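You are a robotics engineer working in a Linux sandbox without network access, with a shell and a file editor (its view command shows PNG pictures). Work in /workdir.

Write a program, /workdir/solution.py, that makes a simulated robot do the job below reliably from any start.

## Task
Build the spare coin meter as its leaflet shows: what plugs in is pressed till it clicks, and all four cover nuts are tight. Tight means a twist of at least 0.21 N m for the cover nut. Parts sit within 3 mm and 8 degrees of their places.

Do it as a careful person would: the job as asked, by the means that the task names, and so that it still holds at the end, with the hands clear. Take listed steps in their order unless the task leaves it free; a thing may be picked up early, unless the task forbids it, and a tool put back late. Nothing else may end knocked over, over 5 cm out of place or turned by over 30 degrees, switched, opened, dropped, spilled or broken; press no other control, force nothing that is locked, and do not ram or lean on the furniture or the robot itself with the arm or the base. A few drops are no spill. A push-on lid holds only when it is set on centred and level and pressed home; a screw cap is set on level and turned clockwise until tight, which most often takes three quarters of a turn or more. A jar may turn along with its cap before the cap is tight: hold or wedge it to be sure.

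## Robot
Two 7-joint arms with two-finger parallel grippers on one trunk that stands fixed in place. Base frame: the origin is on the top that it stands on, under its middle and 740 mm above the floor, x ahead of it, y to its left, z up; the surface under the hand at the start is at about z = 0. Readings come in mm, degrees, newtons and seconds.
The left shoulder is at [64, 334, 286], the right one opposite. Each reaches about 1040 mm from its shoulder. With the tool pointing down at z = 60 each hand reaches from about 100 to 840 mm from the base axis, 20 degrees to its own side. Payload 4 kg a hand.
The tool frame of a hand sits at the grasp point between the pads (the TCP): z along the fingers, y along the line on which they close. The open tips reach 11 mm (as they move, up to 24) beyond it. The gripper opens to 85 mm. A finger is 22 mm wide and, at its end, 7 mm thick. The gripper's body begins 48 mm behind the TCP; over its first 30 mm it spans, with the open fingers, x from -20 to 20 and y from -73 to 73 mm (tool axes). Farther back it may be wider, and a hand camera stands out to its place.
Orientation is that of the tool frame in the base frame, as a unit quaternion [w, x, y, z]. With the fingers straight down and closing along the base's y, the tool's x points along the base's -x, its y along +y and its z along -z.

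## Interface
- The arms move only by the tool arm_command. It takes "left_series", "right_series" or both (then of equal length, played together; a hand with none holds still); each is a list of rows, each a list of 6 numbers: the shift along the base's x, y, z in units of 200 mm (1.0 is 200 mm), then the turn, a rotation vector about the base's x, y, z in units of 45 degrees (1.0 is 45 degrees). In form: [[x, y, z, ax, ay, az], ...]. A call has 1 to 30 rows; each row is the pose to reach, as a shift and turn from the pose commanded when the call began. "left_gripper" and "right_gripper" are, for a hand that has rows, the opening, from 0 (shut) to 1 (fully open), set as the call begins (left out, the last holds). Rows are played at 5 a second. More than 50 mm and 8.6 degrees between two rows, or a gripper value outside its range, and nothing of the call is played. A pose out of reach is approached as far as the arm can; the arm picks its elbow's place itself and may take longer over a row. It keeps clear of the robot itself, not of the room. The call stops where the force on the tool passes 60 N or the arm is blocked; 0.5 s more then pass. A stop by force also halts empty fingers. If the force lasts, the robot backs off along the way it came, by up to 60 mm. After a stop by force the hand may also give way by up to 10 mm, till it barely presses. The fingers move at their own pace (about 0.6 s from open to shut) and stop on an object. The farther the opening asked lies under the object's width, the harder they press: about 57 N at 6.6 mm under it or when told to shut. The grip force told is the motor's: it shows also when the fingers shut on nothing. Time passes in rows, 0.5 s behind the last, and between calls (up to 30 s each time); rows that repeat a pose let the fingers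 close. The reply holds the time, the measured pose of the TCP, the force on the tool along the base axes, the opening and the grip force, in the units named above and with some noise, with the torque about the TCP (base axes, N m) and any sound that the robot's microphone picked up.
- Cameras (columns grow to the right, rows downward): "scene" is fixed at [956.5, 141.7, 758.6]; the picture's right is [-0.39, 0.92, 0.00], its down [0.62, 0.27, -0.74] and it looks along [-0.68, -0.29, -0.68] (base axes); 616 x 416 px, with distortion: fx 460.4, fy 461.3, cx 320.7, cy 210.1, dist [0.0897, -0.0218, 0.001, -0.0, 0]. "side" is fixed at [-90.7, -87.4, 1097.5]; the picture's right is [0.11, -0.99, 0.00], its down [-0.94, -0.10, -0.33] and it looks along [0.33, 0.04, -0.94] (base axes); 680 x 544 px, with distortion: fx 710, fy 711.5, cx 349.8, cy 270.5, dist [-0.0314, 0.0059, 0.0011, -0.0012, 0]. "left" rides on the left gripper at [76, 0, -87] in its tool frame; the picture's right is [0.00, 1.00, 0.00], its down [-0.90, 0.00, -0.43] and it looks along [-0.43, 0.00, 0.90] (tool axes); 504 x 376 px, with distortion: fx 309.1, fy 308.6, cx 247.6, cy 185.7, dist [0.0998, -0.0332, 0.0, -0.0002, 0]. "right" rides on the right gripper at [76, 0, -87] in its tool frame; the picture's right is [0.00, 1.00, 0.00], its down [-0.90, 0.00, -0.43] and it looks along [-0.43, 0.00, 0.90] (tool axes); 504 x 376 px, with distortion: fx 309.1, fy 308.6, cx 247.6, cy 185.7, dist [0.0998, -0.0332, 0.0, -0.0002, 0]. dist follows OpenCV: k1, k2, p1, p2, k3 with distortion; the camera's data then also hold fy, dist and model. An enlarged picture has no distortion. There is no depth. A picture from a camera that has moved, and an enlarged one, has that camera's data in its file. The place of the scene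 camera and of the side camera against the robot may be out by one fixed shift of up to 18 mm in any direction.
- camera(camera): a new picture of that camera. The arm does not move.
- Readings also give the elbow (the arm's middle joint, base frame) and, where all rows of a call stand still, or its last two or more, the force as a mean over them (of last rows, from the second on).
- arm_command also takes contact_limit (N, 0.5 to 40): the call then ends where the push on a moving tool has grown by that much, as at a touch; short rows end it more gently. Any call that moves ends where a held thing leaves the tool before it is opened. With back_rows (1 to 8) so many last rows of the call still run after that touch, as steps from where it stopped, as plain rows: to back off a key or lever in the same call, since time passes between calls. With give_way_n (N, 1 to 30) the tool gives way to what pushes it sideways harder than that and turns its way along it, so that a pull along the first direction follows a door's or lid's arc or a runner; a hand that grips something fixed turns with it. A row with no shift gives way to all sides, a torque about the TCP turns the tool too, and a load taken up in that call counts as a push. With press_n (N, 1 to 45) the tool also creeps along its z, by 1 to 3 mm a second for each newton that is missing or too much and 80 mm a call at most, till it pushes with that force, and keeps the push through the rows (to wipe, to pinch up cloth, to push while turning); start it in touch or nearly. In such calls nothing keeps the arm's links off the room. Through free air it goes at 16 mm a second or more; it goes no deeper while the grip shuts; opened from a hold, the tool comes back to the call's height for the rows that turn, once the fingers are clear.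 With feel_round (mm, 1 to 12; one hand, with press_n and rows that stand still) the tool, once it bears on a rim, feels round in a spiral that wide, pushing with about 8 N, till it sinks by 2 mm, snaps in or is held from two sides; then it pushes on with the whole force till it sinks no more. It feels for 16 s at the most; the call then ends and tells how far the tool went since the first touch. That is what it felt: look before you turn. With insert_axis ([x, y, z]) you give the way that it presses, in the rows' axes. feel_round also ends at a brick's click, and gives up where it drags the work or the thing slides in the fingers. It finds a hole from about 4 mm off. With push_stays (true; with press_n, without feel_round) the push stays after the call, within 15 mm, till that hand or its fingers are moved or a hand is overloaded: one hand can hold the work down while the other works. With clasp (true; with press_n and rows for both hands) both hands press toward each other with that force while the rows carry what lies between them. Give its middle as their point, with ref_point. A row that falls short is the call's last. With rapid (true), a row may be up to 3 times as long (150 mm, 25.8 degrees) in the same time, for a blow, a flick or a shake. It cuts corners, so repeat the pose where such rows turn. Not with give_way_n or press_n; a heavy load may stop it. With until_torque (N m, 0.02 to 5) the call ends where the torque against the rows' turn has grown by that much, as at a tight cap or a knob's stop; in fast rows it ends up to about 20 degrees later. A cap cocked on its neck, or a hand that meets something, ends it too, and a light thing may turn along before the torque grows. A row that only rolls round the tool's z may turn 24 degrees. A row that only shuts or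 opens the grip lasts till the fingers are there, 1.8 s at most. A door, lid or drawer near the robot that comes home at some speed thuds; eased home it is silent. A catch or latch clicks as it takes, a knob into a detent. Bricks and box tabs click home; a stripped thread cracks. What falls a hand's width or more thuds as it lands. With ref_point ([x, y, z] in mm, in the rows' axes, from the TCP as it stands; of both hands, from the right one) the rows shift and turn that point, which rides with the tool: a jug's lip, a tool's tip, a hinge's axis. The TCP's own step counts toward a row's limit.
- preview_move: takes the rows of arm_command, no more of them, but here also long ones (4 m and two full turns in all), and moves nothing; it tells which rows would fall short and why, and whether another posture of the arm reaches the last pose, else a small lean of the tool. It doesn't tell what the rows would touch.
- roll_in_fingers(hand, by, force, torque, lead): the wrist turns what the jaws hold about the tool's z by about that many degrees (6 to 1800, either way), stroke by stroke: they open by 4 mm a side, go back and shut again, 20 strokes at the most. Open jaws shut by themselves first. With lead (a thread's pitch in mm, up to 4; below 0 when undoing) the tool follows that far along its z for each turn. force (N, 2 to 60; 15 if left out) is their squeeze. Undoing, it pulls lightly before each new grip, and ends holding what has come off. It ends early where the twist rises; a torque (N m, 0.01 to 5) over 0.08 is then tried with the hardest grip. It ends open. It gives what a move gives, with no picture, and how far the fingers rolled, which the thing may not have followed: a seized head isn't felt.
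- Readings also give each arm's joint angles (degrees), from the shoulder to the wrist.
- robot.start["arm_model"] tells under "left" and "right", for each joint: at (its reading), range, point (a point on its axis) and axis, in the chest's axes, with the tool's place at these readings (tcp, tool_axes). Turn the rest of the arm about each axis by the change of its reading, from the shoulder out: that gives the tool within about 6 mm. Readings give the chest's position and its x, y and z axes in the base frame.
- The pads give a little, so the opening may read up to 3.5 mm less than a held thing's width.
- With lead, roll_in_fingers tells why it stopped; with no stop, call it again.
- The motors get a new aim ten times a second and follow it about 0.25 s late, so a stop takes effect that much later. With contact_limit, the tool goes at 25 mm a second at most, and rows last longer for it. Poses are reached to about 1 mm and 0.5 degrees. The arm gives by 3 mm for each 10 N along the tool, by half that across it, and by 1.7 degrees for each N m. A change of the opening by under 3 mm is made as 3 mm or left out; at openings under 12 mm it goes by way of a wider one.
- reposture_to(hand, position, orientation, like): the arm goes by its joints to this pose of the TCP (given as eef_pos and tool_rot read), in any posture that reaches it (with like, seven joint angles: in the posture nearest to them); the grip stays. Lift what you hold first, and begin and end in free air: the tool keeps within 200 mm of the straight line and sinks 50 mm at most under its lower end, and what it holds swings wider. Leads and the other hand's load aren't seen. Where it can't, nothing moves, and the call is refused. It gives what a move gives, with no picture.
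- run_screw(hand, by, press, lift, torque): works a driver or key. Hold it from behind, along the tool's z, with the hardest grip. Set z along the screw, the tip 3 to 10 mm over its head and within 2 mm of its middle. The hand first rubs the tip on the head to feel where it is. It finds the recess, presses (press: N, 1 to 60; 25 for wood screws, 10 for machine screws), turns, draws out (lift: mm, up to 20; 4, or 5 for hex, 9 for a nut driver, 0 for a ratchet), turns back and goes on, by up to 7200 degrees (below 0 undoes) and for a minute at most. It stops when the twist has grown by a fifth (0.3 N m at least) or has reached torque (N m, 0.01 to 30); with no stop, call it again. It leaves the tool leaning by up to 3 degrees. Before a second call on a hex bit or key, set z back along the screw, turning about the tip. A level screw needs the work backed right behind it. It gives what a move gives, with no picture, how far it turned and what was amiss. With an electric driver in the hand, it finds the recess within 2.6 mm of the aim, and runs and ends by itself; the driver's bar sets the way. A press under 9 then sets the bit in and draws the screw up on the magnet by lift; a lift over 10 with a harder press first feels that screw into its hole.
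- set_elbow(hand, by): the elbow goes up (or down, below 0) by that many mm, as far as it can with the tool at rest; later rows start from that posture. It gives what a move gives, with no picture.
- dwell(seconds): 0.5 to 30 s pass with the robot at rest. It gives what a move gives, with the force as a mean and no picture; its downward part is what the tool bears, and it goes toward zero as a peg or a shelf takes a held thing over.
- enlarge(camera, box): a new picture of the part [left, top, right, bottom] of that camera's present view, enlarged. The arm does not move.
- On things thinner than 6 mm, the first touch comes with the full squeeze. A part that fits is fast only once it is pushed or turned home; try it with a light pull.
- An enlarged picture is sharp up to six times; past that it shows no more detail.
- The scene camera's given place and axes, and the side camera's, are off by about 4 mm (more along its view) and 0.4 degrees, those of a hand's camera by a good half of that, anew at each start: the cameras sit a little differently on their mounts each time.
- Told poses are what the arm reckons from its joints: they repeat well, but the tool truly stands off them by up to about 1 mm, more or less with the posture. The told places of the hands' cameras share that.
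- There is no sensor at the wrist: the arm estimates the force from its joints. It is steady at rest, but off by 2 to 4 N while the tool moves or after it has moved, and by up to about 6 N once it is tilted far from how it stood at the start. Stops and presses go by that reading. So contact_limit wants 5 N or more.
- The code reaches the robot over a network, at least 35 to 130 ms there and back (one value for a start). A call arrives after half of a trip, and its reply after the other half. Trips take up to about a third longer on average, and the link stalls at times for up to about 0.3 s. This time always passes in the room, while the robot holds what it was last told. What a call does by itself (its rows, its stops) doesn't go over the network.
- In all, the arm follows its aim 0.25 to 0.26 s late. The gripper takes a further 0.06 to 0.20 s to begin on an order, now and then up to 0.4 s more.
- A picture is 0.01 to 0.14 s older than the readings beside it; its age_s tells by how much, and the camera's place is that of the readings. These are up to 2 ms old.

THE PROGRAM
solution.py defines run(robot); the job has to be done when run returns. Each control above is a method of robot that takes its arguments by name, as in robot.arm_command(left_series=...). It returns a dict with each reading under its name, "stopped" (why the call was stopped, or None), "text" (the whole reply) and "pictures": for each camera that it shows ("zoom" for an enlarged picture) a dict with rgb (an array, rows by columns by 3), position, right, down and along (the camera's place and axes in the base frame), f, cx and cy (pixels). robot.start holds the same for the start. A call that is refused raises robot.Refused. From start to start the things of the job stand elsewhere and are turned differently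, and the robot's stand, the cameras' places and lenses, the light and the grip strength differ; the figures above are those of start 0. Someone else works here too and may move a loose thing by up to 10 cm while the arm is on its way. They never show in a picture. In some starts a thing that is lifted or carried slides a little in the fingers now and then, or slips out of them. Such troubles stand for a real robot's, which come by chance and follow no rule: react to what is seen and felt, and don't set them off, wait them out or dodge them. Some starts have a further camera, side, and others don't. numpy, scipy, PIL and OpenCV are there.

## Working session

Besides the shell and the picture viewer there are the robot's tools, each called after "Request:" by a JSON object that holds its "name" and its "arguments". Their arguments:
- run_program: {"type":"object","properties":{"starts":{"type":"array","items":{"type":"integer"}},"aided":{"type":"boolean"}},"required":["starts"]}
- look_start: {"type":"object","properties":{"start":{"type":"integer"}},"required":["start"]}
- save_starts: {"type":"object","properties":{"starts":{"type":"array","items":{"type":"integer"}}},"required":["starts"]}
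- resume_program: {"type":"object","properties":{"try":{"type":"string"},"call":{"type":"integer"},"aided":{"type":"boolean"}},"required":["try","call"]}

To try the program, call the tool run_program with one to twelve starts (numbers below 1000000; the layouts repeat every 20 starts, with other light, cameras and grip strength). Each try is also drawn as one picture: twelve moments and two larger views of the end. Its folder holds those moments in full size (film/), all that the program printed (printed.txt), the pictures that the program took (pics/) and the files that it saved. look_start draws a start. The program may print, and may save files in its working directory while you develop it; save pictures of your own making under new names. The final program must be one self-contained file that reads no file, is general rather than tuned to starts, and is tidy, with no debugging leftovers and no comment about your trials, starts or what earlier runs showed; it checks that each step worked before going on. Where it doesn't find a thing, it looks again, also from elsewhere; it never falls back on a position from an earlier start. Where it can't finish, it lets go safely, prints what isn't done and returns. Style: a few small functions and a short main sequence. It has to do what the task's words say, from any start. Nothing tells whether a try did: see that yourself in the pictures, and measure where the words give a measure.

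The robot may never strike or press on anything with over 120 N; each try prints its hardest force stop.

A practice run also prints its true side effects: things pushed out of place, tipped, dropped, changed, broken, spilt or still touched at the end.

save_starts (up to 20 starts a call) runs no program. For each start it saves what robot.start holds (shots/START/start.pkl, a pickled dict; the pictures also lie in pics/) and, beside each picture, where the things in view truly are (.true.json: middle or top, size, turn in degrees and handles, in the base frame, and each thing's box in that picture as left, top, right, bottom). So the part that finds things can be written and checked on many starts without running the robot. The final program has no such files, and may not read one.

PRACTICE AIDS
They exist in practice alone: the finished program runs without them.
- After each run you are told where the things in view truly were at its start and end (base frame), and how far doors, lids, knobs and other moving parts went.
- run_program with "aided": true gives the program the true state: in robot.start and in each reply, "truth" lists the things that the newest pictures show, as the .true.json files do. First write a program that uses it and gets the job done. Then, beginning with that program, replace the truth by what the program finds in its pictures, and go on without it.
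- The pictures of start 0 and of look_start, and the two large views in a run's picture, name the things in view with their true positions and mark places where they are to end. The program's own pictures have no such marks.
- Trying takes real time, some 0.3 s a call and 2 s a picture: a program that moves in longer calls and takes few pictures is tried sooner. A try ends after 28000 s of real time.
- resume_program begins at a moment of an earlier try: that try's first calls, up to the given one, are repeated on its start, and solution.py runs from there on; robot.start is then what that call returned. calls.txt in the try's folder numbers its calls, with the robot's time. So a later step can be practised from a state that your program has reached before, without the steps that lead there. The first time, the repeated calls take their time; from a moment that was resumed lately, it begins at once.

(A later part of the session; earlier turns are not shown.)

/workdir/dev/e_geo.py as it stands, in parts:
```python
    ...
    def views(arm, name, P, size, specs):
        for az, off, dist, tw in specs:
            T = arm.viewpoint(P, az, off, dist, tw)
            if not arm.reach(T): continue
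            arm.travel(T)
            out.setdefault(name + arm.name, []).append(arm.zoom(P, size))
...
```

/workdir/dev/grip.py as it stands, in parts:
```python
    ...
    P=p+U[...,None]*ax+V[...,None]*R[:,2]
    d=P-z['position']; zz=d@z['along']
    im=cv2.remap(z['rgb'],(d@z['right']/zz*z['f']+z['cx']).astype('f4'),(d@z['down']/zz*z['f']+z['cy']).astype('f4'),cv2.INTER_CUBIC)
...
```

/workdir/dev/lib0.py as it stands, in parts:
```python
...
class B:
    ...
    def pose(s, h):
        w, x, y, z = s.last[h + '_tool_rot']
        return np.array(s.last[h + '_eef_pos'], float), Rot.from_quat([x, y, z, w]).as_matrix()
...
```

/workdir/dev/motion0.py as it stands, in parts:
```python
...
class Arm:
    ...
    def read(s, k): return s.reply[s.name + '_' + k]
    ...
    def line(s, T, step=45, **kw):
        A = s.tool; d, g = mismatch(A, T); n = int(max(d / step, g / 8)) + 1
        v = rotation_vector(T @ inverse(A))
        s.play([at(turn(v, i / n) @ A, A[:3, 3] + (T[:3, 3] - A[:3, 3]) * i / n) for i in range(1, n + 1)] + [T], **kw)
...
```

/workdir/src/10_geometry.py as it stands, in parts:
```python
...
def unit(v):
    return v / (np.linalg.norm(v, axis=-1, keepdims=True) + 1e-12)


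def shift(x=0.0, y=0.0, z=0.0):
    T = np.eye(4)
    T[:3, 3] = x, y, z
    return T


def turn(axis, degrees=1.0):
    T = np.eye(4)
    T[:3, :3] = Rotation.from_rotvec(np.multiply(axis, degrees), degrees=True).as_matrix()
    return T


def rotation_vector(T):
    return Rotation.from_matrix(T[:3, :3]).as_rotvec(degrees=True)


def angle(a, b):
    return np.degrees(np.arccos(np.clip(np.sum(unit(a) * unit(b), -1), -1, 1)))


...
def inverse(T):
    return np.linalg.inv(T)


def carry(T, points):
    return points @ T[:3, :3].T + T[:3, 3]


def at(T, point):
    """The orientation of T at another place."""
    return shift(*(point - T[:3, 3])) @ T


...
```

View /workdir/dev/m.png

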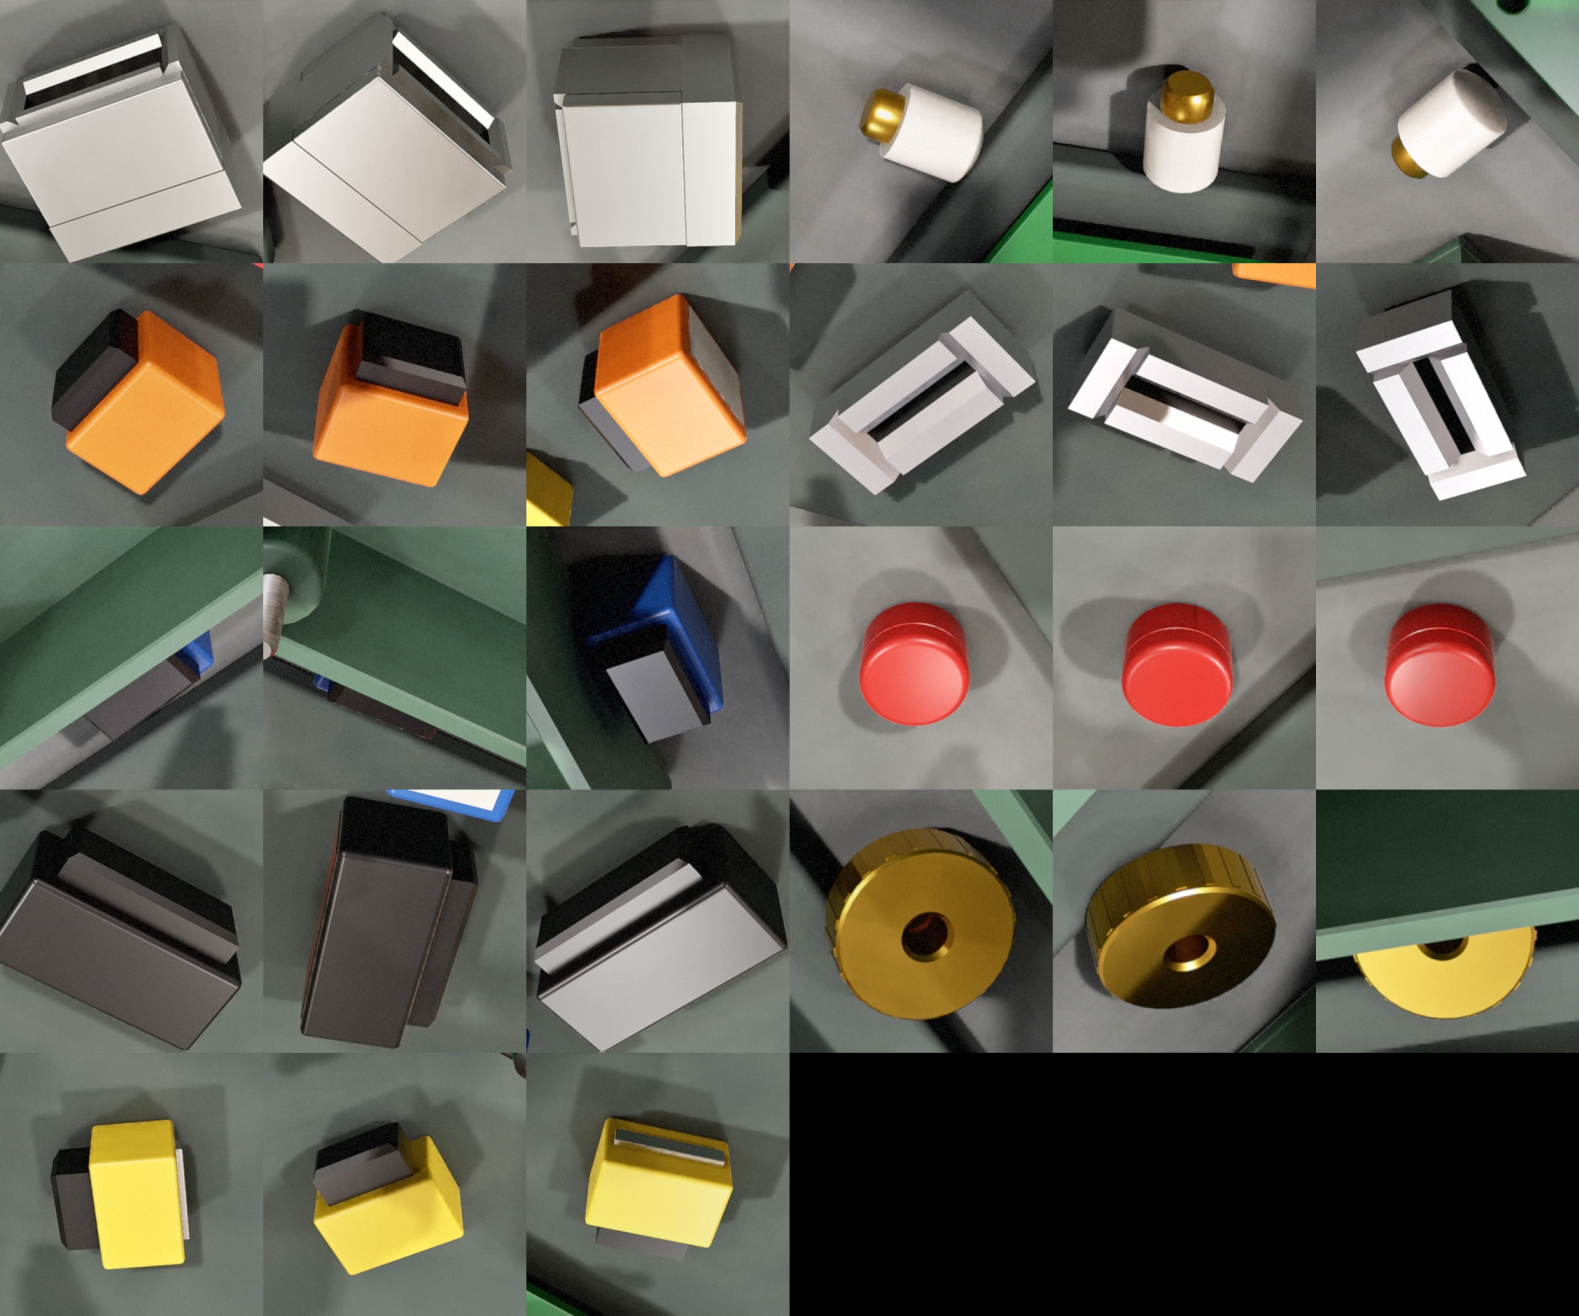

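```bash
cd /workdir; cat > src/20_shapes.py <<'E'


# ---------------------------------------------------------------- shapes

class Shape:
    """A rigid thing: solids (boxes, cylinders, tubes) that hide and block, and points along its edges."""

    def __init__(self, frames=(), sizes=(), edges=(), kinds=()):
        self.frames = np.reshape(frames, (-1, 4, 4))   # pose of each solid
        self.sizes = np.reshape(sizes, (-1, 6))        # half sizes, half sizes of the bore, is it round
        self.edges = np.reshape(edges, (-1, 4, 3))     # point, tangent, normals of the two faces
        self.kinds = np.reshape(kinds, (-1, 2))        # fillet radius, does it show only as an outline

    def __add__(self, other):
        return Shape(*(np.concatenate(pair) for pair in zip(vars(self).values(), vars(other).values())))

    def moved(self, T):
        edges = self.edges @ T[:3, :3].T
        edges[:, 0] += T[:3, 3]
        return Shape(T @ self.frames, self.sizes, edges, self.kinds)

    def near(self, points, margin):
        """Only the solids within the margin of the box round these points."""
        reach = np.einsum("mij,mj->mi", np.abs(self.frames[:, :3, :3]), self.sizes[:, :3]) + margin
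        middle = self.frames[:, :3, 3]
        keep = ((middle + reach > points.min(0)) & (middle - reach < points.max(0))).all(1)
        return Shape(self.frames[keep], self.sizes[keep])

    def local(self, points):
        return (points - self.frames[:, None, :3, 3]) @ self.frames[:, :3, :3]

    def distance(self, points):
        """How far each point is from the nearest solid, up to 30 mm; below 0 inside one."""
        solids = self.near(points, 30)
        p, size = np.abs(solids.local(points)), solids.sizes[:, None]
        across = np.where(size[..., 5:] > 0, np.hypot(p[..., :1], p[..., 1:2]), p[..., :2])
        bore = np.where(size[..., 3] > 0, (size[..., 3:5] - across).min(-1), -np.inf)
        gap = np.maximum(np.maximum((across - size[..., :2]).max(-1), p[..., 2] - size[..., 2]), bore)
        return gap.min(0, initial=30)

    def hides(self, points, eye):
        """Which points a solid hides from the eye."""
        solids = self.near(np.vstack([points, eye]), 0)
        p, size = solids.local(points), solids.sizes[:, None]
        ray = unit(solids.local(eye[None]) - p) + 1e-9

        def span(half):
            ends = np.stack([(-half - p) / ray, (half - p) / ray])
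            low, high = ends.min(0), ends.max(0)
            a, b = (ray[..., :2] ** 2).sum(-1), (p * ray)[..., :2].sum(-1)
            root = np.sqrt(np.maximum(b * b - a * ((p[..., :2] ** 2).sum(-1) - half[..., 0] ** 2), 0))
            is_round = size[..., 5] > 0
            return (np.maximum(low[..., 2], np.where(is_round, (-b - root) / a, low[..., :2].max(-1))),
                    np.minimum(high[..., 2], np.where(is_round, (root - b) / a, high[..., :2].min(-1))))

        enter, leave = span(size[..., :3] - 0.25)
        bore_in, bore_out = span(np.concatenate([size[..., 3:5] + 0.25, size[..., 2:3]], -1))
        enter = np.maximum(enter, 0)
        through_bore = (size[..., 3] > 0) & (bore_in <= enter) & (bore_out >= leave)
        return ((leave > enter) & ~through_bore).any(0)

    def outline(self, eye):
        """Points and tangents of the edges that face the eye, and which edges these are."""
        point, tangent, n1, n2 = self.edges.transpose(1, 0, 2)
        fillet, smooth = self.kinds.T
        sight = unit(eye - point)
        front1, front2 = (n1 * sight).sum(1) > 0, (n2 * sight).sum(1) > 0
        side = unit(np.cross(tangent, sight))
        side *= np.sign((side * (n1 + n2)).sum(1, keepdims=True))
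        bulge = np.where((front1 != front2)[:, None], side, unit(n1 + n2)) - (n1 + n2)
        keep = (front1 != front2) | (front1 & (smooth == 0))
        return (point + fillet[:, None] * bulge)[keep], tangent[keep], keep


def loft(*levels, x=0.0, y=0.0, fillet=0.0, step=2.0):
    """A shape from its cross sections, (x size, y size, z) or (diameter, z): up the outside, then down a bore."""
    is_round = len(levels[0]) == 2
    rings = np.array([(level[0] / 2, level[-2] / 2, level[-1]) for level in levels])
    profile = np.vstack([rings[0] * Z, rings, rings[-1] * Z])
    count = 4 * int(np.clip(rings[:, 0].max() * 1.6 / step, 4, 12)) if is_round else 4
    outs = [turn(Z, 360 * k / count)[:3, 0] for k in range(count)]
    edges, kinds, frames, sizes = [], [], [], []

    def normal(i, k):
        rise, out = profile[i + 1] - profile[i], outs[k % count]
        return unit(out * rise[2] - Z * (rise[:2] @ out[:2] ** 2))

    def corner(i, k):
        out = outs[k % count] + outs[(k + 1) % count]
        return ((unit(out) if is_round else out) + Z) * profile[i]

    def add(a, b, n1, n2, smooth=False):
        n = max(1, round((np.linalg.norm(b - a) - 2 * fillet) / step))
        if smooth or abs(n1 @ n2) < 0.99 or len(levels) == 1:
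            a, b = a + unit(b - a) * fillet, b - unit(b - a) * fillet
            edges.extend((a + (b - a) * (j + 0.5) / n, unit(b - a), n1, n2) for j in range(n))
            kinds.extend([(fillet, smooth)] * n)

    for k, i in itertools.product(range(count), range(1, len(profile) - 1)):
        add(corner(i, k - 1), corner(i, k), normal(i - 1, k), normal(i, k))
        if profile[i + 1, 2] > profile[i, 2]:
            add(corner(i, k), corner(i + 1, k), normal(i, k), normal(i, k + 1), is_round)
    bore = rings[-1, :2] * (rings[-1, 2] < rings[:, 2].max())
    for low, high in zip(rings, rings[1:]):
        if high[2] > low[2]:
            frames.append(shift(z=(low[2] + high[2]) / 2))
            sizes.append([*(np.minimum(low, high)[:2] - 0.2 * fillet), (high[2] - low[2]) / 2, *bore, is_round])
    return Shape(frames, sizes, edges, kinds).moved(shift(x, y))


def block(x_size, y_size, bottom, top, **more):
    return loft((x_size, y_size, bottom), (x_size, y_size, top), **more)


def rod(diameter, bottom, top, **more):
    return loft((diameter, bottom), (diameter, top), **more)


def union(shapes):
    return sum(shapes, Shape())
E
cat > src/40_vision.py <<'E'


# ---------------------------------------------------------------- seeing

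class View:
    """An undistorted picture, its camera's pose, and what of the hand stands in front of it."""

    def __init__(self, picture, mount, blind):
        self.told = np.eye(4)
        self.told[:3] = np.transpose([picture[k] for k in ("right", "down", "along", "position")])
        self.pose, self.blind = self.told @ mount, blind
        self.f, self.centre = picture["f"], np.array([picture["cx"], picture["cy"]])
        self.rgb = picture["rgb"]
        self.size = np.array(self.rgb.shape[1::-1])
        self.tone = np.log(self.rgb.astype(np.float32) + 25)
        smooth = cv2.GaussianBlur(self.tone, (0, 0), 1.0)
        self.slopes = [cv2.Sobel(smooth, -1, *order, scale=1 / 8) for order in ((1, 0), (0, 1))]

    @property
    def eye(self):
        return self.pose[:3, 3]

    def project(self, points):
        """Pixels of the points, and the pixels per mm there."""
        p = (points - self.eye) @ self.pose[:3, :3]
        scale = self.f / np.maximum(p[..., 2], 1)
        return p[..., :2] * scale[..., None] + self.centre, scale

    def sees(self, points, others):
        pixels = self.project(points)[0]
        seen = ((pixels > 3) & (pixels < self.size - 4)).all(1)
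        if seen.any():
            seen[seen] = ~(self.blind + others).hides(points[seen], self.eye)
        return seen

    def match(self, points, tangents, reach):
        """For each point of an edge: the picture's edge nearby, as a direction, a distance along it and a weight."""
        pixels, scale = self.project(points)
        along = unit(self.project(points + tangents)[0] - pixels)
        across = along[:, ::-1] * (1, -1)
        span = int(reach * scale.mean() + 2.5)
        steps = np.arange(-span, span + 1)
        grid = (pixels[:, None] + steps[:, None] * across[:, None]).astype(np.float32)
        gx, gy = (cv2.remap(g, grid, None, cv2.INTER_LINEAR) for g in self.slopes)
        crossing, running = (np.linalg.norm(gx * d[:, :1, None] + gy * d[:, 1:, None], axis=2) for d in (across, along))
        before, here, after = crossing[:, :-2], crossing[:, 1:-1], crossing[:, 2:]
        strength = np.maximum(here - 2.5 * running[:, 1:-1], 0) * (here >= before) * (here > after)
        offset = (steps[1:-1] + 0.5 * (after - before) / np.maximum(2 * here - before - after, 1e-6) * (strength > 0))
        offset = offset / scale[:, None]
        weight = strength ** 2 / (strength ** 2 + 0.015 ** 2)
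        best = np.argmax(weight * strength ** 0.15 * np.exp(-2 * (offset / (reach + 1 / scale.mean())) ** 2), 1)
        rows = np.arange(len(points))
        direction = unit(np.cross(tangents, points - self.eye))
        direction *= np.sign(((direction @ self.pose[:3, :2]) * across).sum(1, keepdims=True))
        return direction, offset[rows, best], weight[rows, best]


def visible_edges(shape, T, view, others):
    """The shape cut down to the edges that this view can show."""
    placed = shape.moved(T)
    points, tangents, keep = placed.outline(view.eye)
    keep[keep] = view.sees(points, placed + others) & (angle(tangents, points - view.eye) % 165 > 15)
    return Shape(edges=shape.edges[keep], kinds=shape.kinds[keep])


def edge_equations(edges, T, view, reach):
    """Weighted equations for the small move of the shape (turn about its origin, shift) that the view asks for."""
    points, tangents, _ = edges.moved(T).outline(view.eye)
    if len(points) == 0:
        return np.zeros((0, 6)), np.zeros(0), np.zeros(0)
    direction, offset, weight = view.match(points, tangents, reach)
    tolerance = max(0.4 * reach, 0.8 / view.project(T[:3, 3])[1])
    weight = weight / (1 + (offset / tolerance) ** 4)
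    return np.hstack([np.cross(points - T[:3, 3], direction) * np.pi / 180, direction]), offset, weight


def nudge(T, step):
    return at(turn(step[:3]) @ T, T[:3, 3] + step[3:])


def fit(shape, T, views, others=Shape(), reaches=(4, 2.5, 1.5, 0.8), stiffness=np.zeros((6, 6))):
    """Moves the shape onto the edges in the views. Gives its pose, the share of its edges found, and their number."""
    moved = np.zeros(6)
    for reach in reaches:
        seen = [visible_edges(shape, T, view, others) for view in views]
        for _ in range(3):
            J, offset, weight = map(np.concatenate, zip(*(edge_equations(e, T, v, reach) for e, v in zip(seen, views))))
            step = np.linalg.solve((J.T * weight) @ J + stiffness + 0.2 * np.eye(6), J.T @ (weight * offset) - stiffness @ moved)
            T, moved = nudge(T, step), moved + step
    return T, weight.sum() / (len(weight) + 10), len(weight)


def calibrate(shape, T, views):
    """How the camera really sits on its mount, from views of one shape from several sides."""
    mount, moved = inverse(views[0].told) @ views[0].pose, np.zeros(12)
    stiffness = np.diag([0.0] * 6 + [30.0] * 3 + [0.3] * 3)
    for reach in (6, 6, 4, 4, 3, 2, 2, 1.5, 1.5, 1, 1, 1):
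        rows = []
        for view in views:
            J, offset, weight = edge_equations(visible_edges(shape, T, view, Shape()), T, view, reach)
            about_eye = J[:, :3] + np.cross(T[:3, 3] - view.eye, J[:, 3:]) * np.pi / 180
            rows.append((np.hstack([J, -about_eye @ view.pose[:3, :3], -J[:, 3:] @ view.pose[:3, :3]]), offset, weight))
        J, offset, weight = map(np.concatenate, zip(*rows))
        step = np.linalg.solve((J.T * weight) @ J + stiffness + 0.2 * np.eye(12), J.T @ (weight * offset) - stiffness @ moved)
        T, mount, moved = nudge(T, step[:6]), mount @ nudge(np.eye(4), step[6:]), moved + step
        for view in views:
            view.pose = view.told @ mount
    return T, mount
E
cat > dev/dv.py <<'E'
import sys,glob,pickle,time
for f in sorted(glob.glob('/workdir/src/*.py')):
    exec(compile(open(f).read(),f,'exec'))
np.set_printoptions(precision=2,suppress=True,linewidth=160)
def draw(view,shape,T,others=None,sc=1,col=(255,0,255),im=None):
    if im is None: im=cv2.resize((255*(view.rgb[:,:,::-1]/255.)**0.7).astype('u1'),None,fx=sc,fy=sc,interpolation=cv2.INTER_CUBIC)
    e=visible_edges(shape,T,view,others or Shape())
    p,t,_=e.moved(T).outline(view.eye)
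    for u in view.project(p)[0]:
        u=(u+.5)*sc-.5
        cv2.circle(im,(int(round(u[0]*8)),int(round(u[1]*8))),8,col,-1,cv2.LINE_AA,3)
    return im
def grid(ims,nc):
    ims=list(ims); ims+=[ims[0]*0]*(-len(ims)%nc)
    return np.vstack([np.hstack(ims[i:i+nc]) for i in range(0,len(ims),nc)])
def rect(view,T,z,xr,yr,s,g=10):
    U,V=np.meshgrid(np.arange(xr[0],xr[1],1/s),np.arange(yr[1],yr[0],-1/s))
    px=view.project(carry(T,np.stack([U,V,U*0+z],-1)))[0].astype('f4')
    im=cv2.remap(view.rgb,px,None,cv2.INTER_CUBIC)
    im=(255*(im/255.)**0.7).astype('u1')[:,:,::-1].copy()
    ov=im.copy()
    for u in range(int(np.ceil(xr[0]/g)*g),int(xr[1]),g): cv2.line(ov,(int((u-xr[0])*s),0),(int((u-xr[0])*s),5000),(0,255,255),1)
    for v in range(int(np.ceil(yr[0]/g)*g),int(yr[1]),g): cv2.line(ov,(0,int((yr[1]-v)*s)),(5000,int((yr[1]-v)*s)),(0,255,255),1)
    im=cv2.addWeighted(im,.75,ov,.25,0)
    for u in range(int(np.ceil(xr[0]/g/2)*g*2),int(xr[1]),2*g): cv2.putText(im,str(u),(int((u-xr[0])*s),12),0,.4,(0,0,255))
    for v in range(int(np.ceil(yr[0]/g/2)*g*2),int(yr[1]),2*g): cv2.putText(im,str(v),(0,int((yr[1]-v)*s)),0,.4,(0,0,255))
    return im
E
cat > dev/g1.py <<'E'
exec(open('/workdir/dev/dv.py').read())
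o=pickle.load(open('runs/009_start3/geo.pkl','rb'))
V=lambda k,m=np.eye(4):[View(p,m,Shape()) for p in o[k]]
T=shift(382,146,0)@turn(Z,-93)
for h in (44,47,50,53,56):
    case=loft((200,220,0),(200,220,h),(194,214,h),(194,214,3),step=5)
    vs=V('caseright'); T1,m=calibrate(case,T,vs); print(h,T1[:3,3],rotation_vector(T1),m[:3,3],rotation_vector(m),fit(case,T1,vs,reaches=[1])[1:])
case=loft((200,220,0),(200,220,50),(194,214,50),(194,214,3),step=5)
vs=V('caseright'); T1,m=calibrate(case,T,vs)
vl=V('caseleft'); T2,m2=calibrate(case,T,vl); print(T2[:3,3],rotation_vector(T2),m2[:3,3],rotation_vector(m2))
Tb=shift(461,-78,17)@turn(Z,-90)
Tc=shift(403,410,21)@turn(Z,-90)
cv2.imwrite('dev/m.png',np.hstack([rect(vs[4],T1,10,(-105,105),(-115,115),3.5),rect(V('coverleft',m2)[4],Tc,3,(-105,105),(-115,115),3.5)]))
cv2.imwrite('dev/m2.png',np.hstack([rect(V('boardright',m)[3],Tb,z,(-80,80),(-55,55),5) for z in (2,10)]))
E
python3 dev/g1.py
```

```text
44 [381.52 145.57   6.07] [ -0.67   0.36 -92.72] [-0.97 -1.52  0.81] [-0.41  0.27 -0.07] (np.float64(0.3798440136762259), 2356)
47 [381.59 145.57   6.6 ] [ -0.35   0.14 -92.98] [ 1.62  0.24 -1.26] [-0.24 -0.25  0.08] (np.float64(0.41153651712722905), 2357)
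50 [381.56 145.28   7.76] [ -0.46   0.47 -92.88] [ 1.59  3.07 -3.88] [ 0.12 -0.18 -0.21] (np.float64(0.384612822287384), 2365)
53 [382.26 144.99   6.1 ] [ -0.06  -0.66 -92.45] [ 1.61  1.08 -3.64] [-0.19 -0.21 -0.4 ] (np.float64(0.38497765255741256), 2365)
56 [381.57 145.03   4.75] [ -1.26  -0.21 -92.39] [ 1.85  3.14 -3.67] [ 0.1  -0.28 -0.51] (np.float64(0.39360374581941693), 2358)
[382.26 145.96   1.62] [  0.05  -0.05 -92.5 ] [-0.02  0.79 -5.55] [ 0.07  0.13 -0.06]
```

View /workdir/dev/m.png

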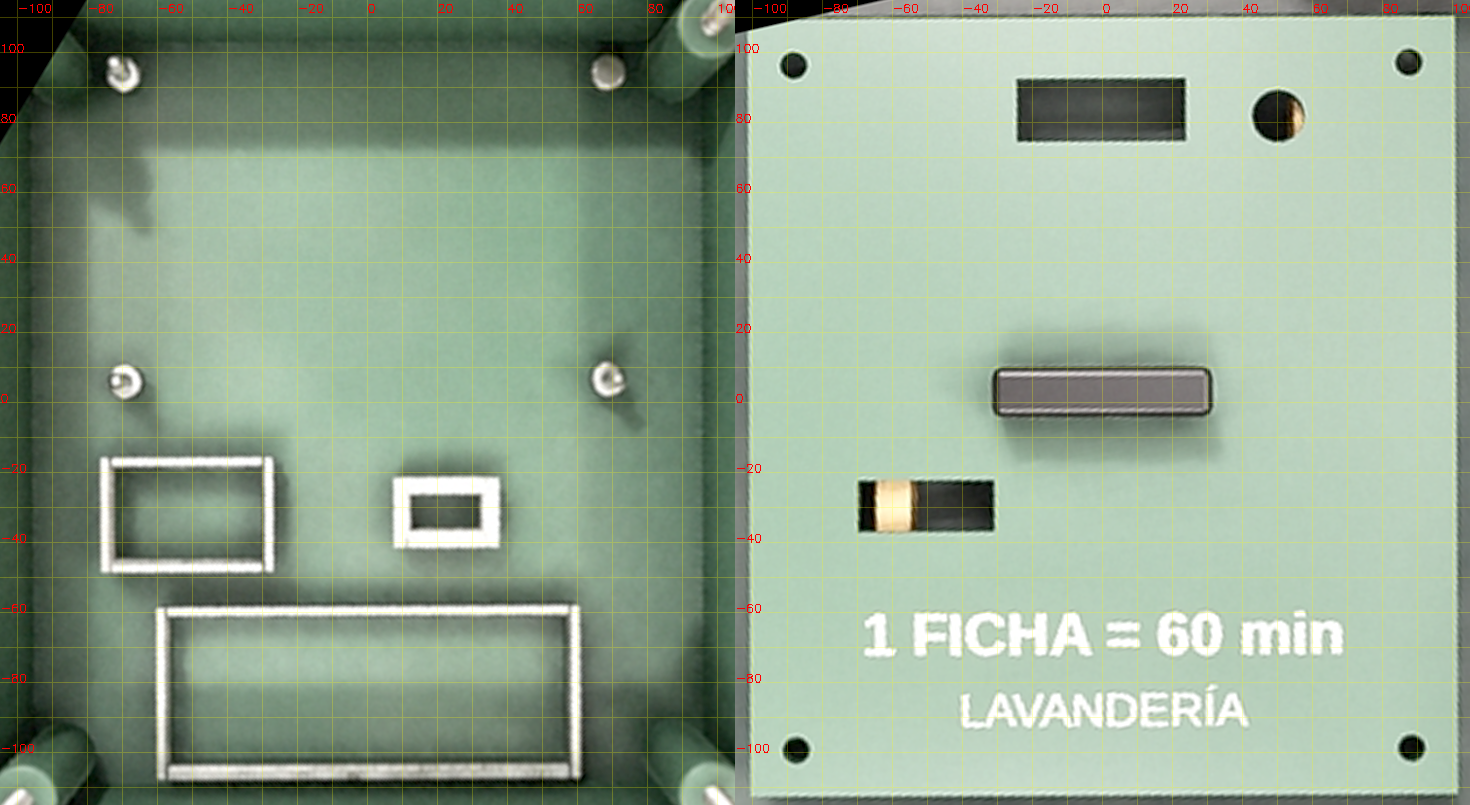

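View /workdir/dev/m2.png

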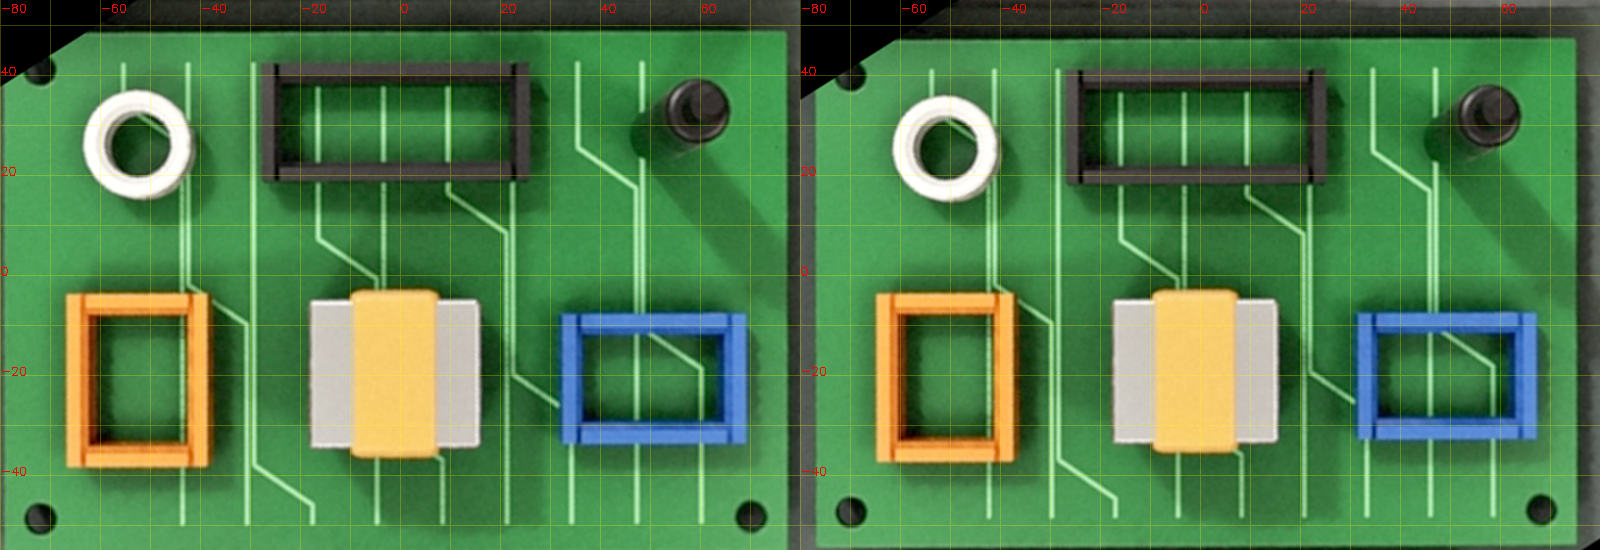

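```bash
cd /workdir; cat > dev/bundle.py <<'E'
exec(open('/workdir/dev/dv.py').read())
from types import SimpleNamespace as NS
def bundle(items, P, free, mounts, reaches=(4,4,3,2,2,1.5,1,1,.7,.7), free_mount=False, vs=0.5):
    """items: list of dict(fn, T, views, mount key, stiff(6))"""
    P=dict(P); free=list(free); P0=dict(P)
    mk=sorted(mounts)
    nv=sum(len(it['views']) for it in items)
    n=len(free)+6*len(items)+6*len(mk)+3*nv
    prior=np.zeros(n); prior[:len(free)]=0.02
    o=len(free)
    for it in items: prior[o:o+6]=it.get('stiff',0); o+=6
    for k in mk: prior[o:o+6]=[30]*3+[.3]*3 if free_mount else 1e7; o+=6
    prior[o:]=10/vs**2
    x=np.zeros(n)
    for reach in reaches:
        cache={}
        H=np.diag(prior+0.05); g=-prior*x; vi=0; stats=[]
        for ii,it in enumerate(items):
            fn=it['fn']
            if fn not in cache:
                s0=fn(NS(**P)); ds=[]
                for k in free:
                    for eps in (1e-3,-1e-3):
                        s1=fn(NS(**{**P,k:P[k]+eps}))
                        if len(s1.edges)==len(s0.edges): ds.append((s1.edges[:,0]-s0.edges[:,0])/eps); break
                    else: ds.append(s0.edges[:,0]*0)
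                cache[fn]=s0,np.array(ds).reshape(len(free),len(s0.edges),3)
            s0,ds=cache[fn]; T=it['T']; ws=[]
            for v in it['views']:
                ov=len(free)+6*len(items)+6*len(mk)+3*vi; vi+=1
                v.pose=shift(*x[ov:ov+3])@v.told@mounts[it['m']]
                pl=s0.moved(T); p,t,keep=pl.outline(v.eye)
                ok=v.sees(p,pl+it.get('others',Shape()))&(angle(t,p-v.eye)%165>15); keep[keep]=ok
                if not keep.any(): continue
                e=Shape(edges=s0.edges[keep],kinds=s0.kinds[keep])
                J,off,w=edge_equations(e,T,v,reach); ws.append(w)
                A=np.zeros((len(w),n))
                A[:,:len(free)]=np.einsum('knj,nj->nk',ds[:,keep],J[:,3:]@T[:3,:3])
                A[:,len(free)+6*ii:len(free)+6*ii+6]=J
                om=len(free)+6*len(items)+6*mk.index(it['m'])
                ae=J[:,:3]+np.cross(T[:3,3]-v.eye,J[:,3:])*np.pi/180
                A[:,om:om+6]=np.hstack([-ae@v.pose[:3,:3],-J[:,3:]@v.pose[:3,:3]])
                A[:,ov:ov+3]=-J[:,3:]
                H+=(A.T*w)@A; g+=A.T@(w*off)
            it['score']=np.concatenate(ws).mean(); it['shape']=s0
        d=np.linalg.solve(H,g); x+=d
        for i,k in enumerate(free): P[k]+=d[i]
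        o=len(free)
        for it in items: it['T']=nudge(it['T'],d[o:o+6]); o+=6
        for k in mk: mounts[k]=mounts[k]@nudge(np.eye(4),d[o:o+6]); o+=6
    sd=np.sqrt(np.diag(np.linalg.inv(H)))*0.3
    print(', '.join(f'{k}={P[k]:.2f}'+('?' if sd[i]>0.15 else '') for i,k in enumerate(free)))
    for it in items: print(it['fn'].__name__,it['T'][:3,3],rotation_vector(it['T']),round(it['score'],2))
    if free_mount:
        for k in mk: print(k,mounts[k][:3,3],rotation_vector(mounts[k]))
    print('view shifts rms',x[o:].reshape(-1,3).std(0))
    return P
O={s:pickle.load(open(f'/workdir/runs/009_start{s}/geo.pkl','rb')) for s in (2,3)}
def V(s,k): return [View(p,np.eye(4),Shape()) for p in O[s].get(k,[])]
def TR(s,name):
    t=[t for t in O[s]['truth'] if t['name']==name][0]; return t
def frame(a,b,w,z0,z1,**k): return loft((a,b,z0),(a,b,z1),(a-2*w,b-2*w,z1),(a-2*w,b-2*w,z0),**k)
E
cat > dev/g2.py <<'E'
exec(open('/workdir/dev/bundle.py').read())
P=dict(h=53,w=3,fl=3,px=87,py=98,pd=18,ph=53,sd=6,ox=68,oy0=6,oy1=92,od=9,oh=14,nd=4.5,nh=22,
 cx=-50,cy=-32,ca=48,cb=32,cw=3,ch=11,sx=22,sy=-31,sa=30,sb=20,sw=4,sh=11,ty=-82,ta=118,tb=48,tw=3,th=11,
 bt=2,hx=68,hy=43,hd=6,rx=-50,ry=-18,ra=27,rb=33,rw=3.5,rh=10,tx=50,tyy=-18,taa=35,tbb=25,dy=33,da=52,db=23,fx=-50,fy=28,fd=21,fi=14,
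 xy=-17,xa=30,xb=26,xh=28,ya=16,yb=30,yh=30,mx=50,my=32,md=11,mh=43,m2=6,
 ct=3,kx=87,ky=98,kd=7,wy=84,wa=47,wb=17,bx=50,by=83,bd=14,lx=-50,ly=-28,la=38,lb=14,ga=56,gb=12,gy=2)
def case(p):
    s=loft((200,220,0),(200,220,p.h),(200-2*p.w,220-2*p.w,p.h),(200-2*p.w,220-2*p.w,p.fl),step=5)
    for a,b in itertools.product((-1,1),repeat=2):
        s+=rod(p.pd,p.fl,p.ph,x=a*p.px,y=b*p.py,step=3)+rod(p.sd,p.ph,67,x=a*p.px,y=b*p.py,step=3)
        y=p.oy0 if b<0 else p.oy1
        s+=rod(p.od,p.fl,p.oh,x=a*p.ox,y=y)
        if (a,b)!=(1,1): s+=rod(p.nd,p.oh,p.nh,x=a*p.ox,y=y)
    return s+frame(p.ca,p.cb,p.cw,p.fl,p.ch,x=p.cx,y=p.cy,step=3)+frame(p.sa,p.sb,p.sw,p.fl,p.sh,x=p.sx,y=p.sy,step=3)+frame(p.ta,p.tb,p.tw,p.fl,p.th,y=p.ty,step=3)
def board(p):
    s=block(150,100,0,p.bt,step=3)
    for a,b in ((-1,-1),(1,-1),(-1,1)): s+=loft((p.hd,p.bt),x=a*p.hx,y=b*p.hy)
    s+=frame(p.ra,p.rb,p.rw,p.bt,p.rh,x=p.rx,y=p.ry)+frame(p.taa,p.tbb,p.rw,p.bt,p.rh,x=p.tx,y=p.tyy)+frame(p.da,p.db,p.rw,p.bt,p.rh,y=p.dy)
    s+=loft((p.fd,p.bt),(p.fd,p.rh),(p.fi,p.rh),(p.fi,p.bt),x=p.fx,y=p.fy)
    s+=block(p.xa,p.xb,p.bt,p.xh,y=p.xy)+block(p.ya,p.yb,p.bt,p.yh,y=p.xy,fillet=1.5)
    return s+rod(p.md,p.bt,p.mh,x=p.mx,y=p.my)+rod(p.m2,p.mh,51,x=p.mx,y=p.my)
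def cover(p):
    s=block(200,220,0,p.ct,step=5)
    for a,b in itertools.product((-1,1),repeat=2): s+=loft((p.kd,p.ct),x=a*p.kx,y=b*p.ky)
    return s+loft((p.wa,p.wb,p.ct),y=p.wy)+loft((p.bd,p.ct),x=p.bx,y=p.by)+loft((p.la,p.lb,p.ct),x=p.lx,y=p.ly)+block(p.ga,p.gb,p.ct,22,y=p.gy,fillet=1.5)
items=[]
for s in (2,3):
    for fn,key,name,z,h in ((case,'caseright','spare meter case',0,'r'),(case,'caseleft','spare meter case',0,'l'),(board,'boardright','circuit board',17,'r'),(cover,'coverleft','meter cover',21,'l')):
        t=TR(s,name); items.append(dict(fn=fn,T=shift(*t['centre'][:2],z)@turn(Z,t['yaw']),views=V(s,key),m=f'{s}{h}',stiff=[1e4,1e4,0,0,0,300]))
mounts={f'{s}{h}':np.eye(4) for s in (2,3) for h in 'lr'}
P=bundle(items,P,P,mounts,free_mount=True,reaches=(5,5,4,4,3,3,2,2,1.5,1,1,.7,.7))
pickle.dump((P,mounts),open('dev/g2.pkl','wb'))
cv2.imwrite('dev/m.png',grid([draw(items[i]['views'][j],items[i]['shape'],items[i]['T'],sc=1.8) for i,j in ((4,1),(5,2),(6,1),(7,2))],2))
E
time python3 dev/g2.py
```

```text
h=49.56, w=0.08, fl=1.23, px=86.94, py=96.95, pd=18.27, ph=48.58, sd=4.19, ox=67.96, oy0=8.83, oy1=94.88, od=9.20, oh=11.67, nd=8.14, nh=18.15, cx=-49.53, cy=-30.38, ca=44.41, cb=29.38, cw=0.02, ch=13.98, sx=22.93, sy=-29.94, sa=31.56, sb=20.79, sw=3.13, sh=9.96, ty=-82.27, ta=115.66, tb=45.76, tw=-0.09, th=9.11, bt=3.79, hx=68.15, hy=42.95, hd=5.85, rx=-48.32, ry=-16.18, ra=26.33, rb=32.35, rw=3.85, rh=10.72, tx=51.35, tyy=-16.14, taa=34.32, tbb=24.40, dy=32.11, da=52.81, db=22.22, fx=-48.28, fy=28.02, fd=20.15, fi=12.37, xy=-14.12, xa=29.89, xb=25.74, xh=26.90, ya=15.19, yb=29.39, yh=27.73, mx=50.08, my=29.75, md=10.39, mh=42.54, m2=5.71, ct=3.03, kx=86.92, ky=97.00, kd=6.70, wy=83.94, wa=47.00, wb=17.14, bx=50.22, by=81.93, bd=14.15, lx=-49.93, ly=-27.89,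 la=37.69, lb=14.03, ga=58.93, gb=12.84, gy=3.96
case [335.13  51.06   0.09] [  0.    -0.   -90.14] 0.42
case [334.81  51.09  -0.03] [  0.    0.  -89.8] 0.46
board [ 461.1  -177.31   16.92] [  0.   -0.  -90.1] 0.52
cover [402.6  311.    21.02] [ -0.     0.   -89.85] 0.76
case [382.29 145.2   -0.07] [  0.    -0.01 -93.17] 0.32
case [382.08 145.96  -0.01] [ -0.01   0.01 -92.55] 0.52
board [459.66 -77.23  17.08] [ -0.     0.   -90.29] 0.51
cover [402.33 410.39  21.  ] [ -0.     0.   -89.78] 0.88
2l [ 0.66  0.02 -2.48] [ 0.13 -0.03 -0.27]
2r [ 0.48  0.59 -3.52] [0.17 0.04 0.15]
3l [ 0.23 -0.92 -2.35] [-0.07  0.07 -0.03]
3r [ 3.66 -1.93  3.64] [-0.25 -0.43  0.15]
view shifts rms [0.17 0.16 0.16]
real	3m10.903s
user	3m15.168s
sys	0m0.842s
```

View /workdir/dev/m.png

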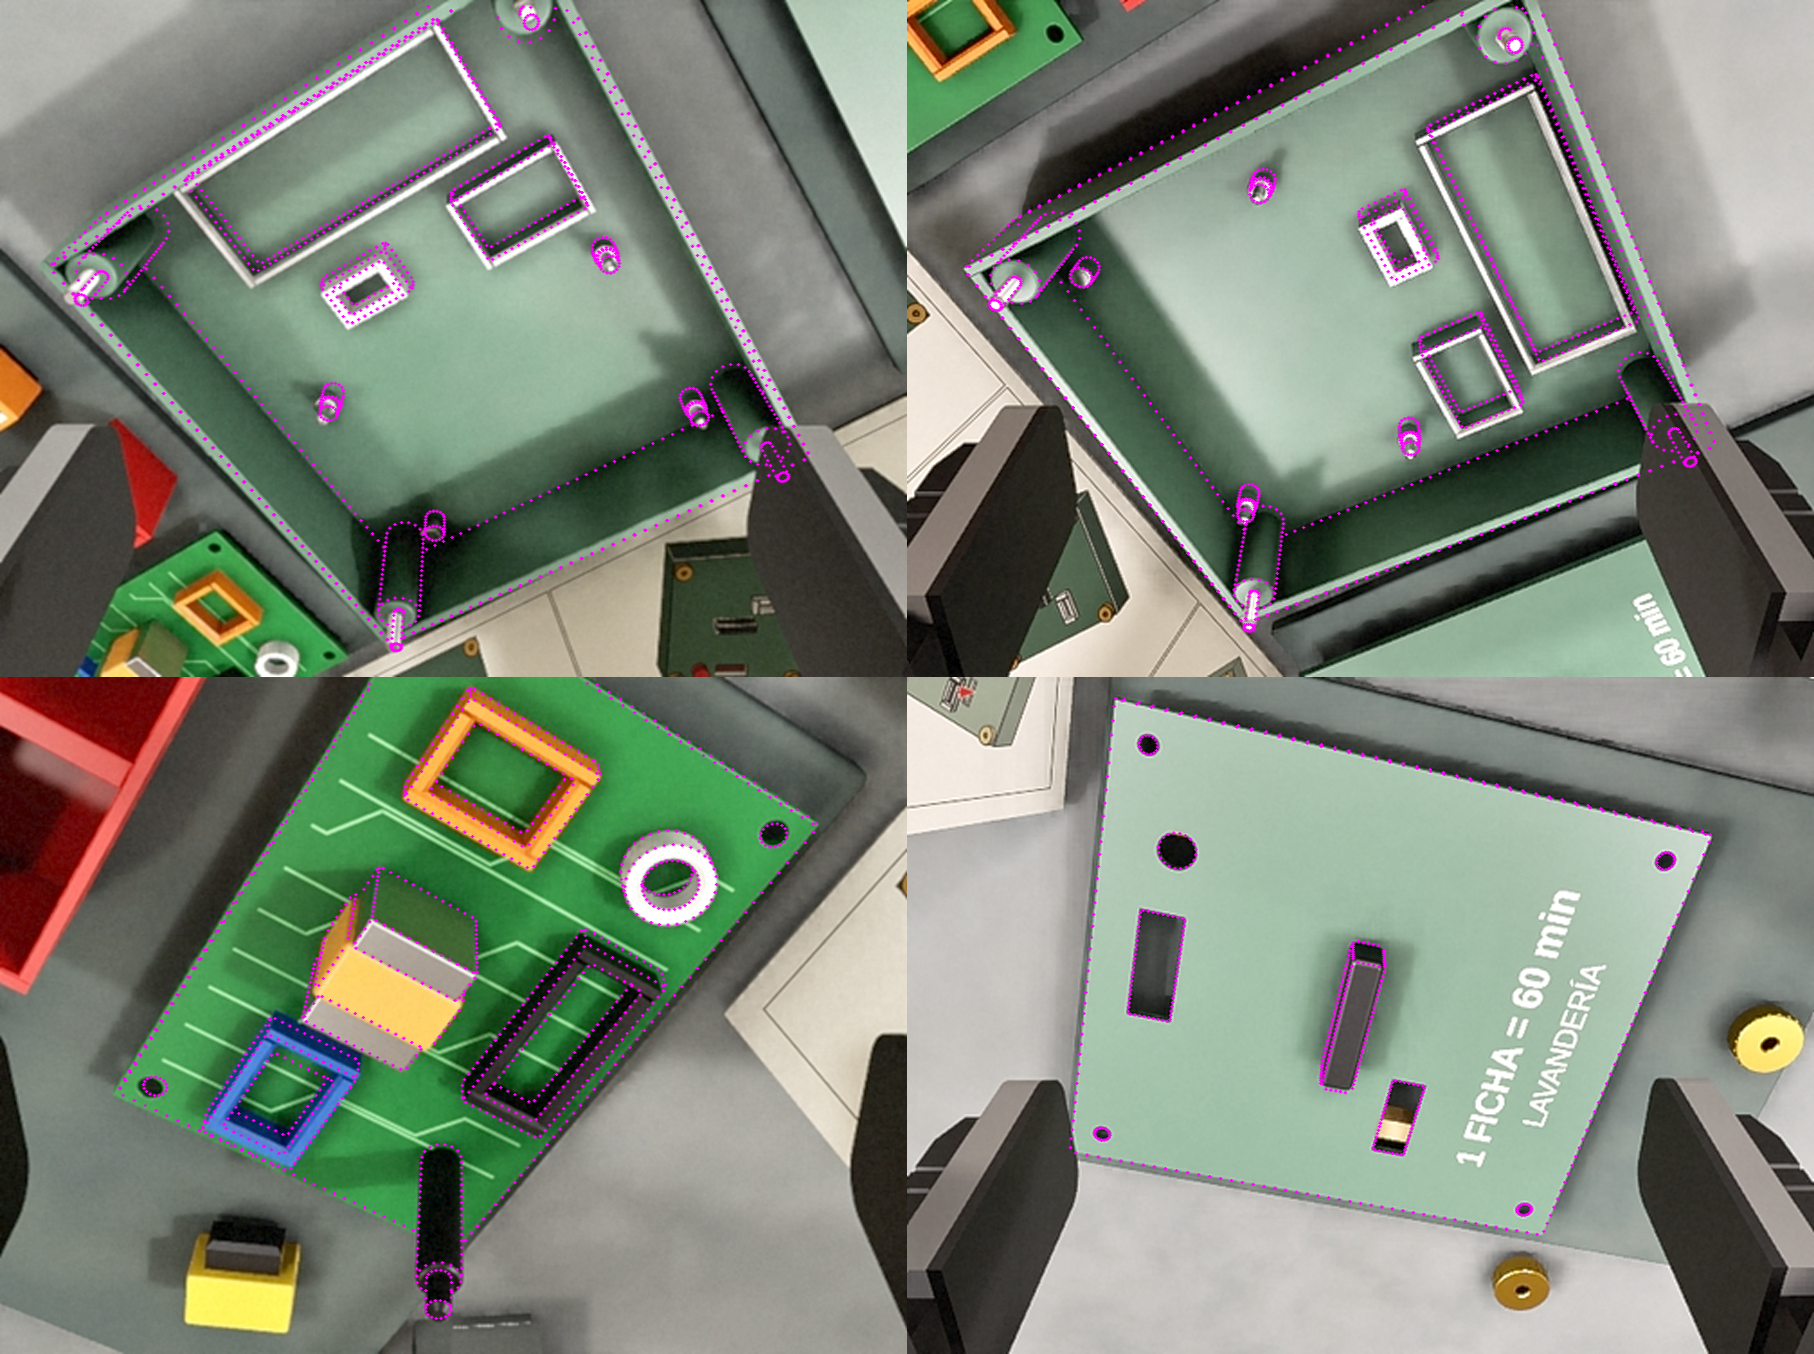

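```bash
cd /workdir; python3 - <<'E'
s=open('dev/bundle.py').read()
s=s.replace("def bundle(","import functools\nloft=functools.lru_cache(5000)(loft)\ndef bundle(",1)
open('dev/bundle.py','w').write(s)
s=open('dev/g2.py').read()
i=s.index('items=[]')
open('dev/g2m.py','w').write(s[:i])
E
cat > dev/g3.py <<'E'
exec(open('/workdir/dev/g2m.py').read())
P.update(pickle.load(open('dev/g2.pkl','rb'))[0])
P.update(bt=2,rh=9,rx=-50,tx=50,fx=-50,rw=4,xh=26,yh=27,ct=3,kx=87,ky=97,h=50,w=3,fl=3,px=87,py=97,pd=18,ph=50,sd=6,oy0=9,oy1=95,oh=13,nd=4.5,nh=20,cx=-50,cy=-28,ca=47,cb=31,cw=2.5,ch=11,sx=22,sy=-28,sa=29,sb=19,sw=4,sh=11,ty=-80,ta=117,tb=47,tw=2.5,th=11)
items=[]
for s in (2,3):
    for fn,key,name,z,h in ((board,'boardright','circuit board',17,'r'),(cover,'coverleft','meter cover',21,'l')):
        t=TR(s,name); items.append(dict(fn=fn,T=shift(*t['centre'][:2],z)@turn(Z,t['yaw']),views=V(s,key),m=f'{s}{h}',stiff=[1e4,1e4,300,100,100,300]))
mounts={f'{s}{h}':np.eye(4) for s in (2,3) for h in 'lr'}
P=bundle(items,P,[],mounts,free_mount=True,reaches=(5,5,4,4,3,3,2,2,1.5,1))
P=bundle(items,P,'bt hx hy hd rx ry ra rb rw rh tx tyy taa tbb dy da db fx fy fd fi xy xa xb xh ya yb yh mx my md mh m2 kd wy wa wb bx by bd lx ly la lb ga gb gy'.split(),mounts,free_mount=True,reaches=(2,1.5,1.5,1,1,1,.7,.7))
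pickle.dump((P,mounts),open('dev/g3.pkl','wb'))
ims=[]
vs=V(3,'caseleft')
for v in vs: v.pose=v.told@mounts['3l']
T=shift(382,146,0)@turn(Z,-92.6)
cv2.imwrite('dev/m.png',grid([rect(vs[j],T,z,(-105,105),(-115,15),3.) for z in (11,50) for j in (4,1,2)]+[rect(vs[j],T,13,(-105,105),(-15,115),3.) for j in (4,1,2)],3))
E
time python3 dev/g3.py
```

```text
board [ 461.01 -177.62   17.  ] [ -0.     0.   -90.02] 0.51
cover [402.75 310.57  21.  ] [ -0.     0.   -89.98] 0.76
board [460.34 -77.84  17.  ] [ -0.    -0.   -90.02] 0.44
cover [402.61 410.21  20.99] [ -0.01   0.   -89.95] 0.88
2l [ 0.94 -0.45 -2.32] [ 0.07 -0.09 -0.13]
2r [ 0.75 -0.86 -3.15] [-0.1  -0.03  0.03]
3l [ 0.69 -1.16 -2.46] [-0.08 -0.01  0.12]
3r [ 3.53 -0.91  5.34] [ 0.12 -0.35 -0.15]
view shifts rms [0.22 0.14 0.13]
bt=1.64, hx=68.02, hy=43.00, hd=6.04, rx=-48.10, ry=-16.10, ra=26.11, rb=32.14, rw=3.85, rh=9.14, tx=49.89, tyy=-16.11, taa=32.97, tbb=24.21, dy=31.85, da=52.77, db=22.02, fx=-48.05, fy=27.87, fd=20.02, fi=12.28, xy=-14.04, xa=29.78, xb=25.62, xh=25.15, ya=15.17, yb=29.24, yh=25.95, mx=50.01, my=29.80, md=10.37, mh=39.89, m2=5.49, kd=6.71, wy=83.92, wa=47.03, wb=17.13, bx=50.18, by=81.91, bd=14.13, lx=-49.98, ly=-27.92, la=37.71, lb=14.04, ga=58.98, gb=12.83, gy=3.92
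board [ 461.08 -177.41   17.01] [  0.     0.   -90.03] 0.62
cover [402.66 310.82  20.99] [ -0.     0.   -89.97] 0.76
board [459.97 -77.69  17.01] [ -0.    -0.   -90.03] 0.64
cover [402.47 410.29  20.98] [ -0.01   0.   -89.93] 0.88
2l [ 1.09 -0.45 -2.29] [ 0.07 -0.12 -0.16]
2r [ 0.22 -1.52 -2.27] [-0.18  0.09  0.07]
3l [ 0.71 -1.22 -2.43] [-0.09 -0.01  0.1 ]
3r [ 2.77 -1.63  7.98] [-0.05 -0.14 -0.04]
view shifts rms [0.15 0.1  0.1 ]
real	0m9.331s
user	0m10.165s
sys	0m0.554s
```

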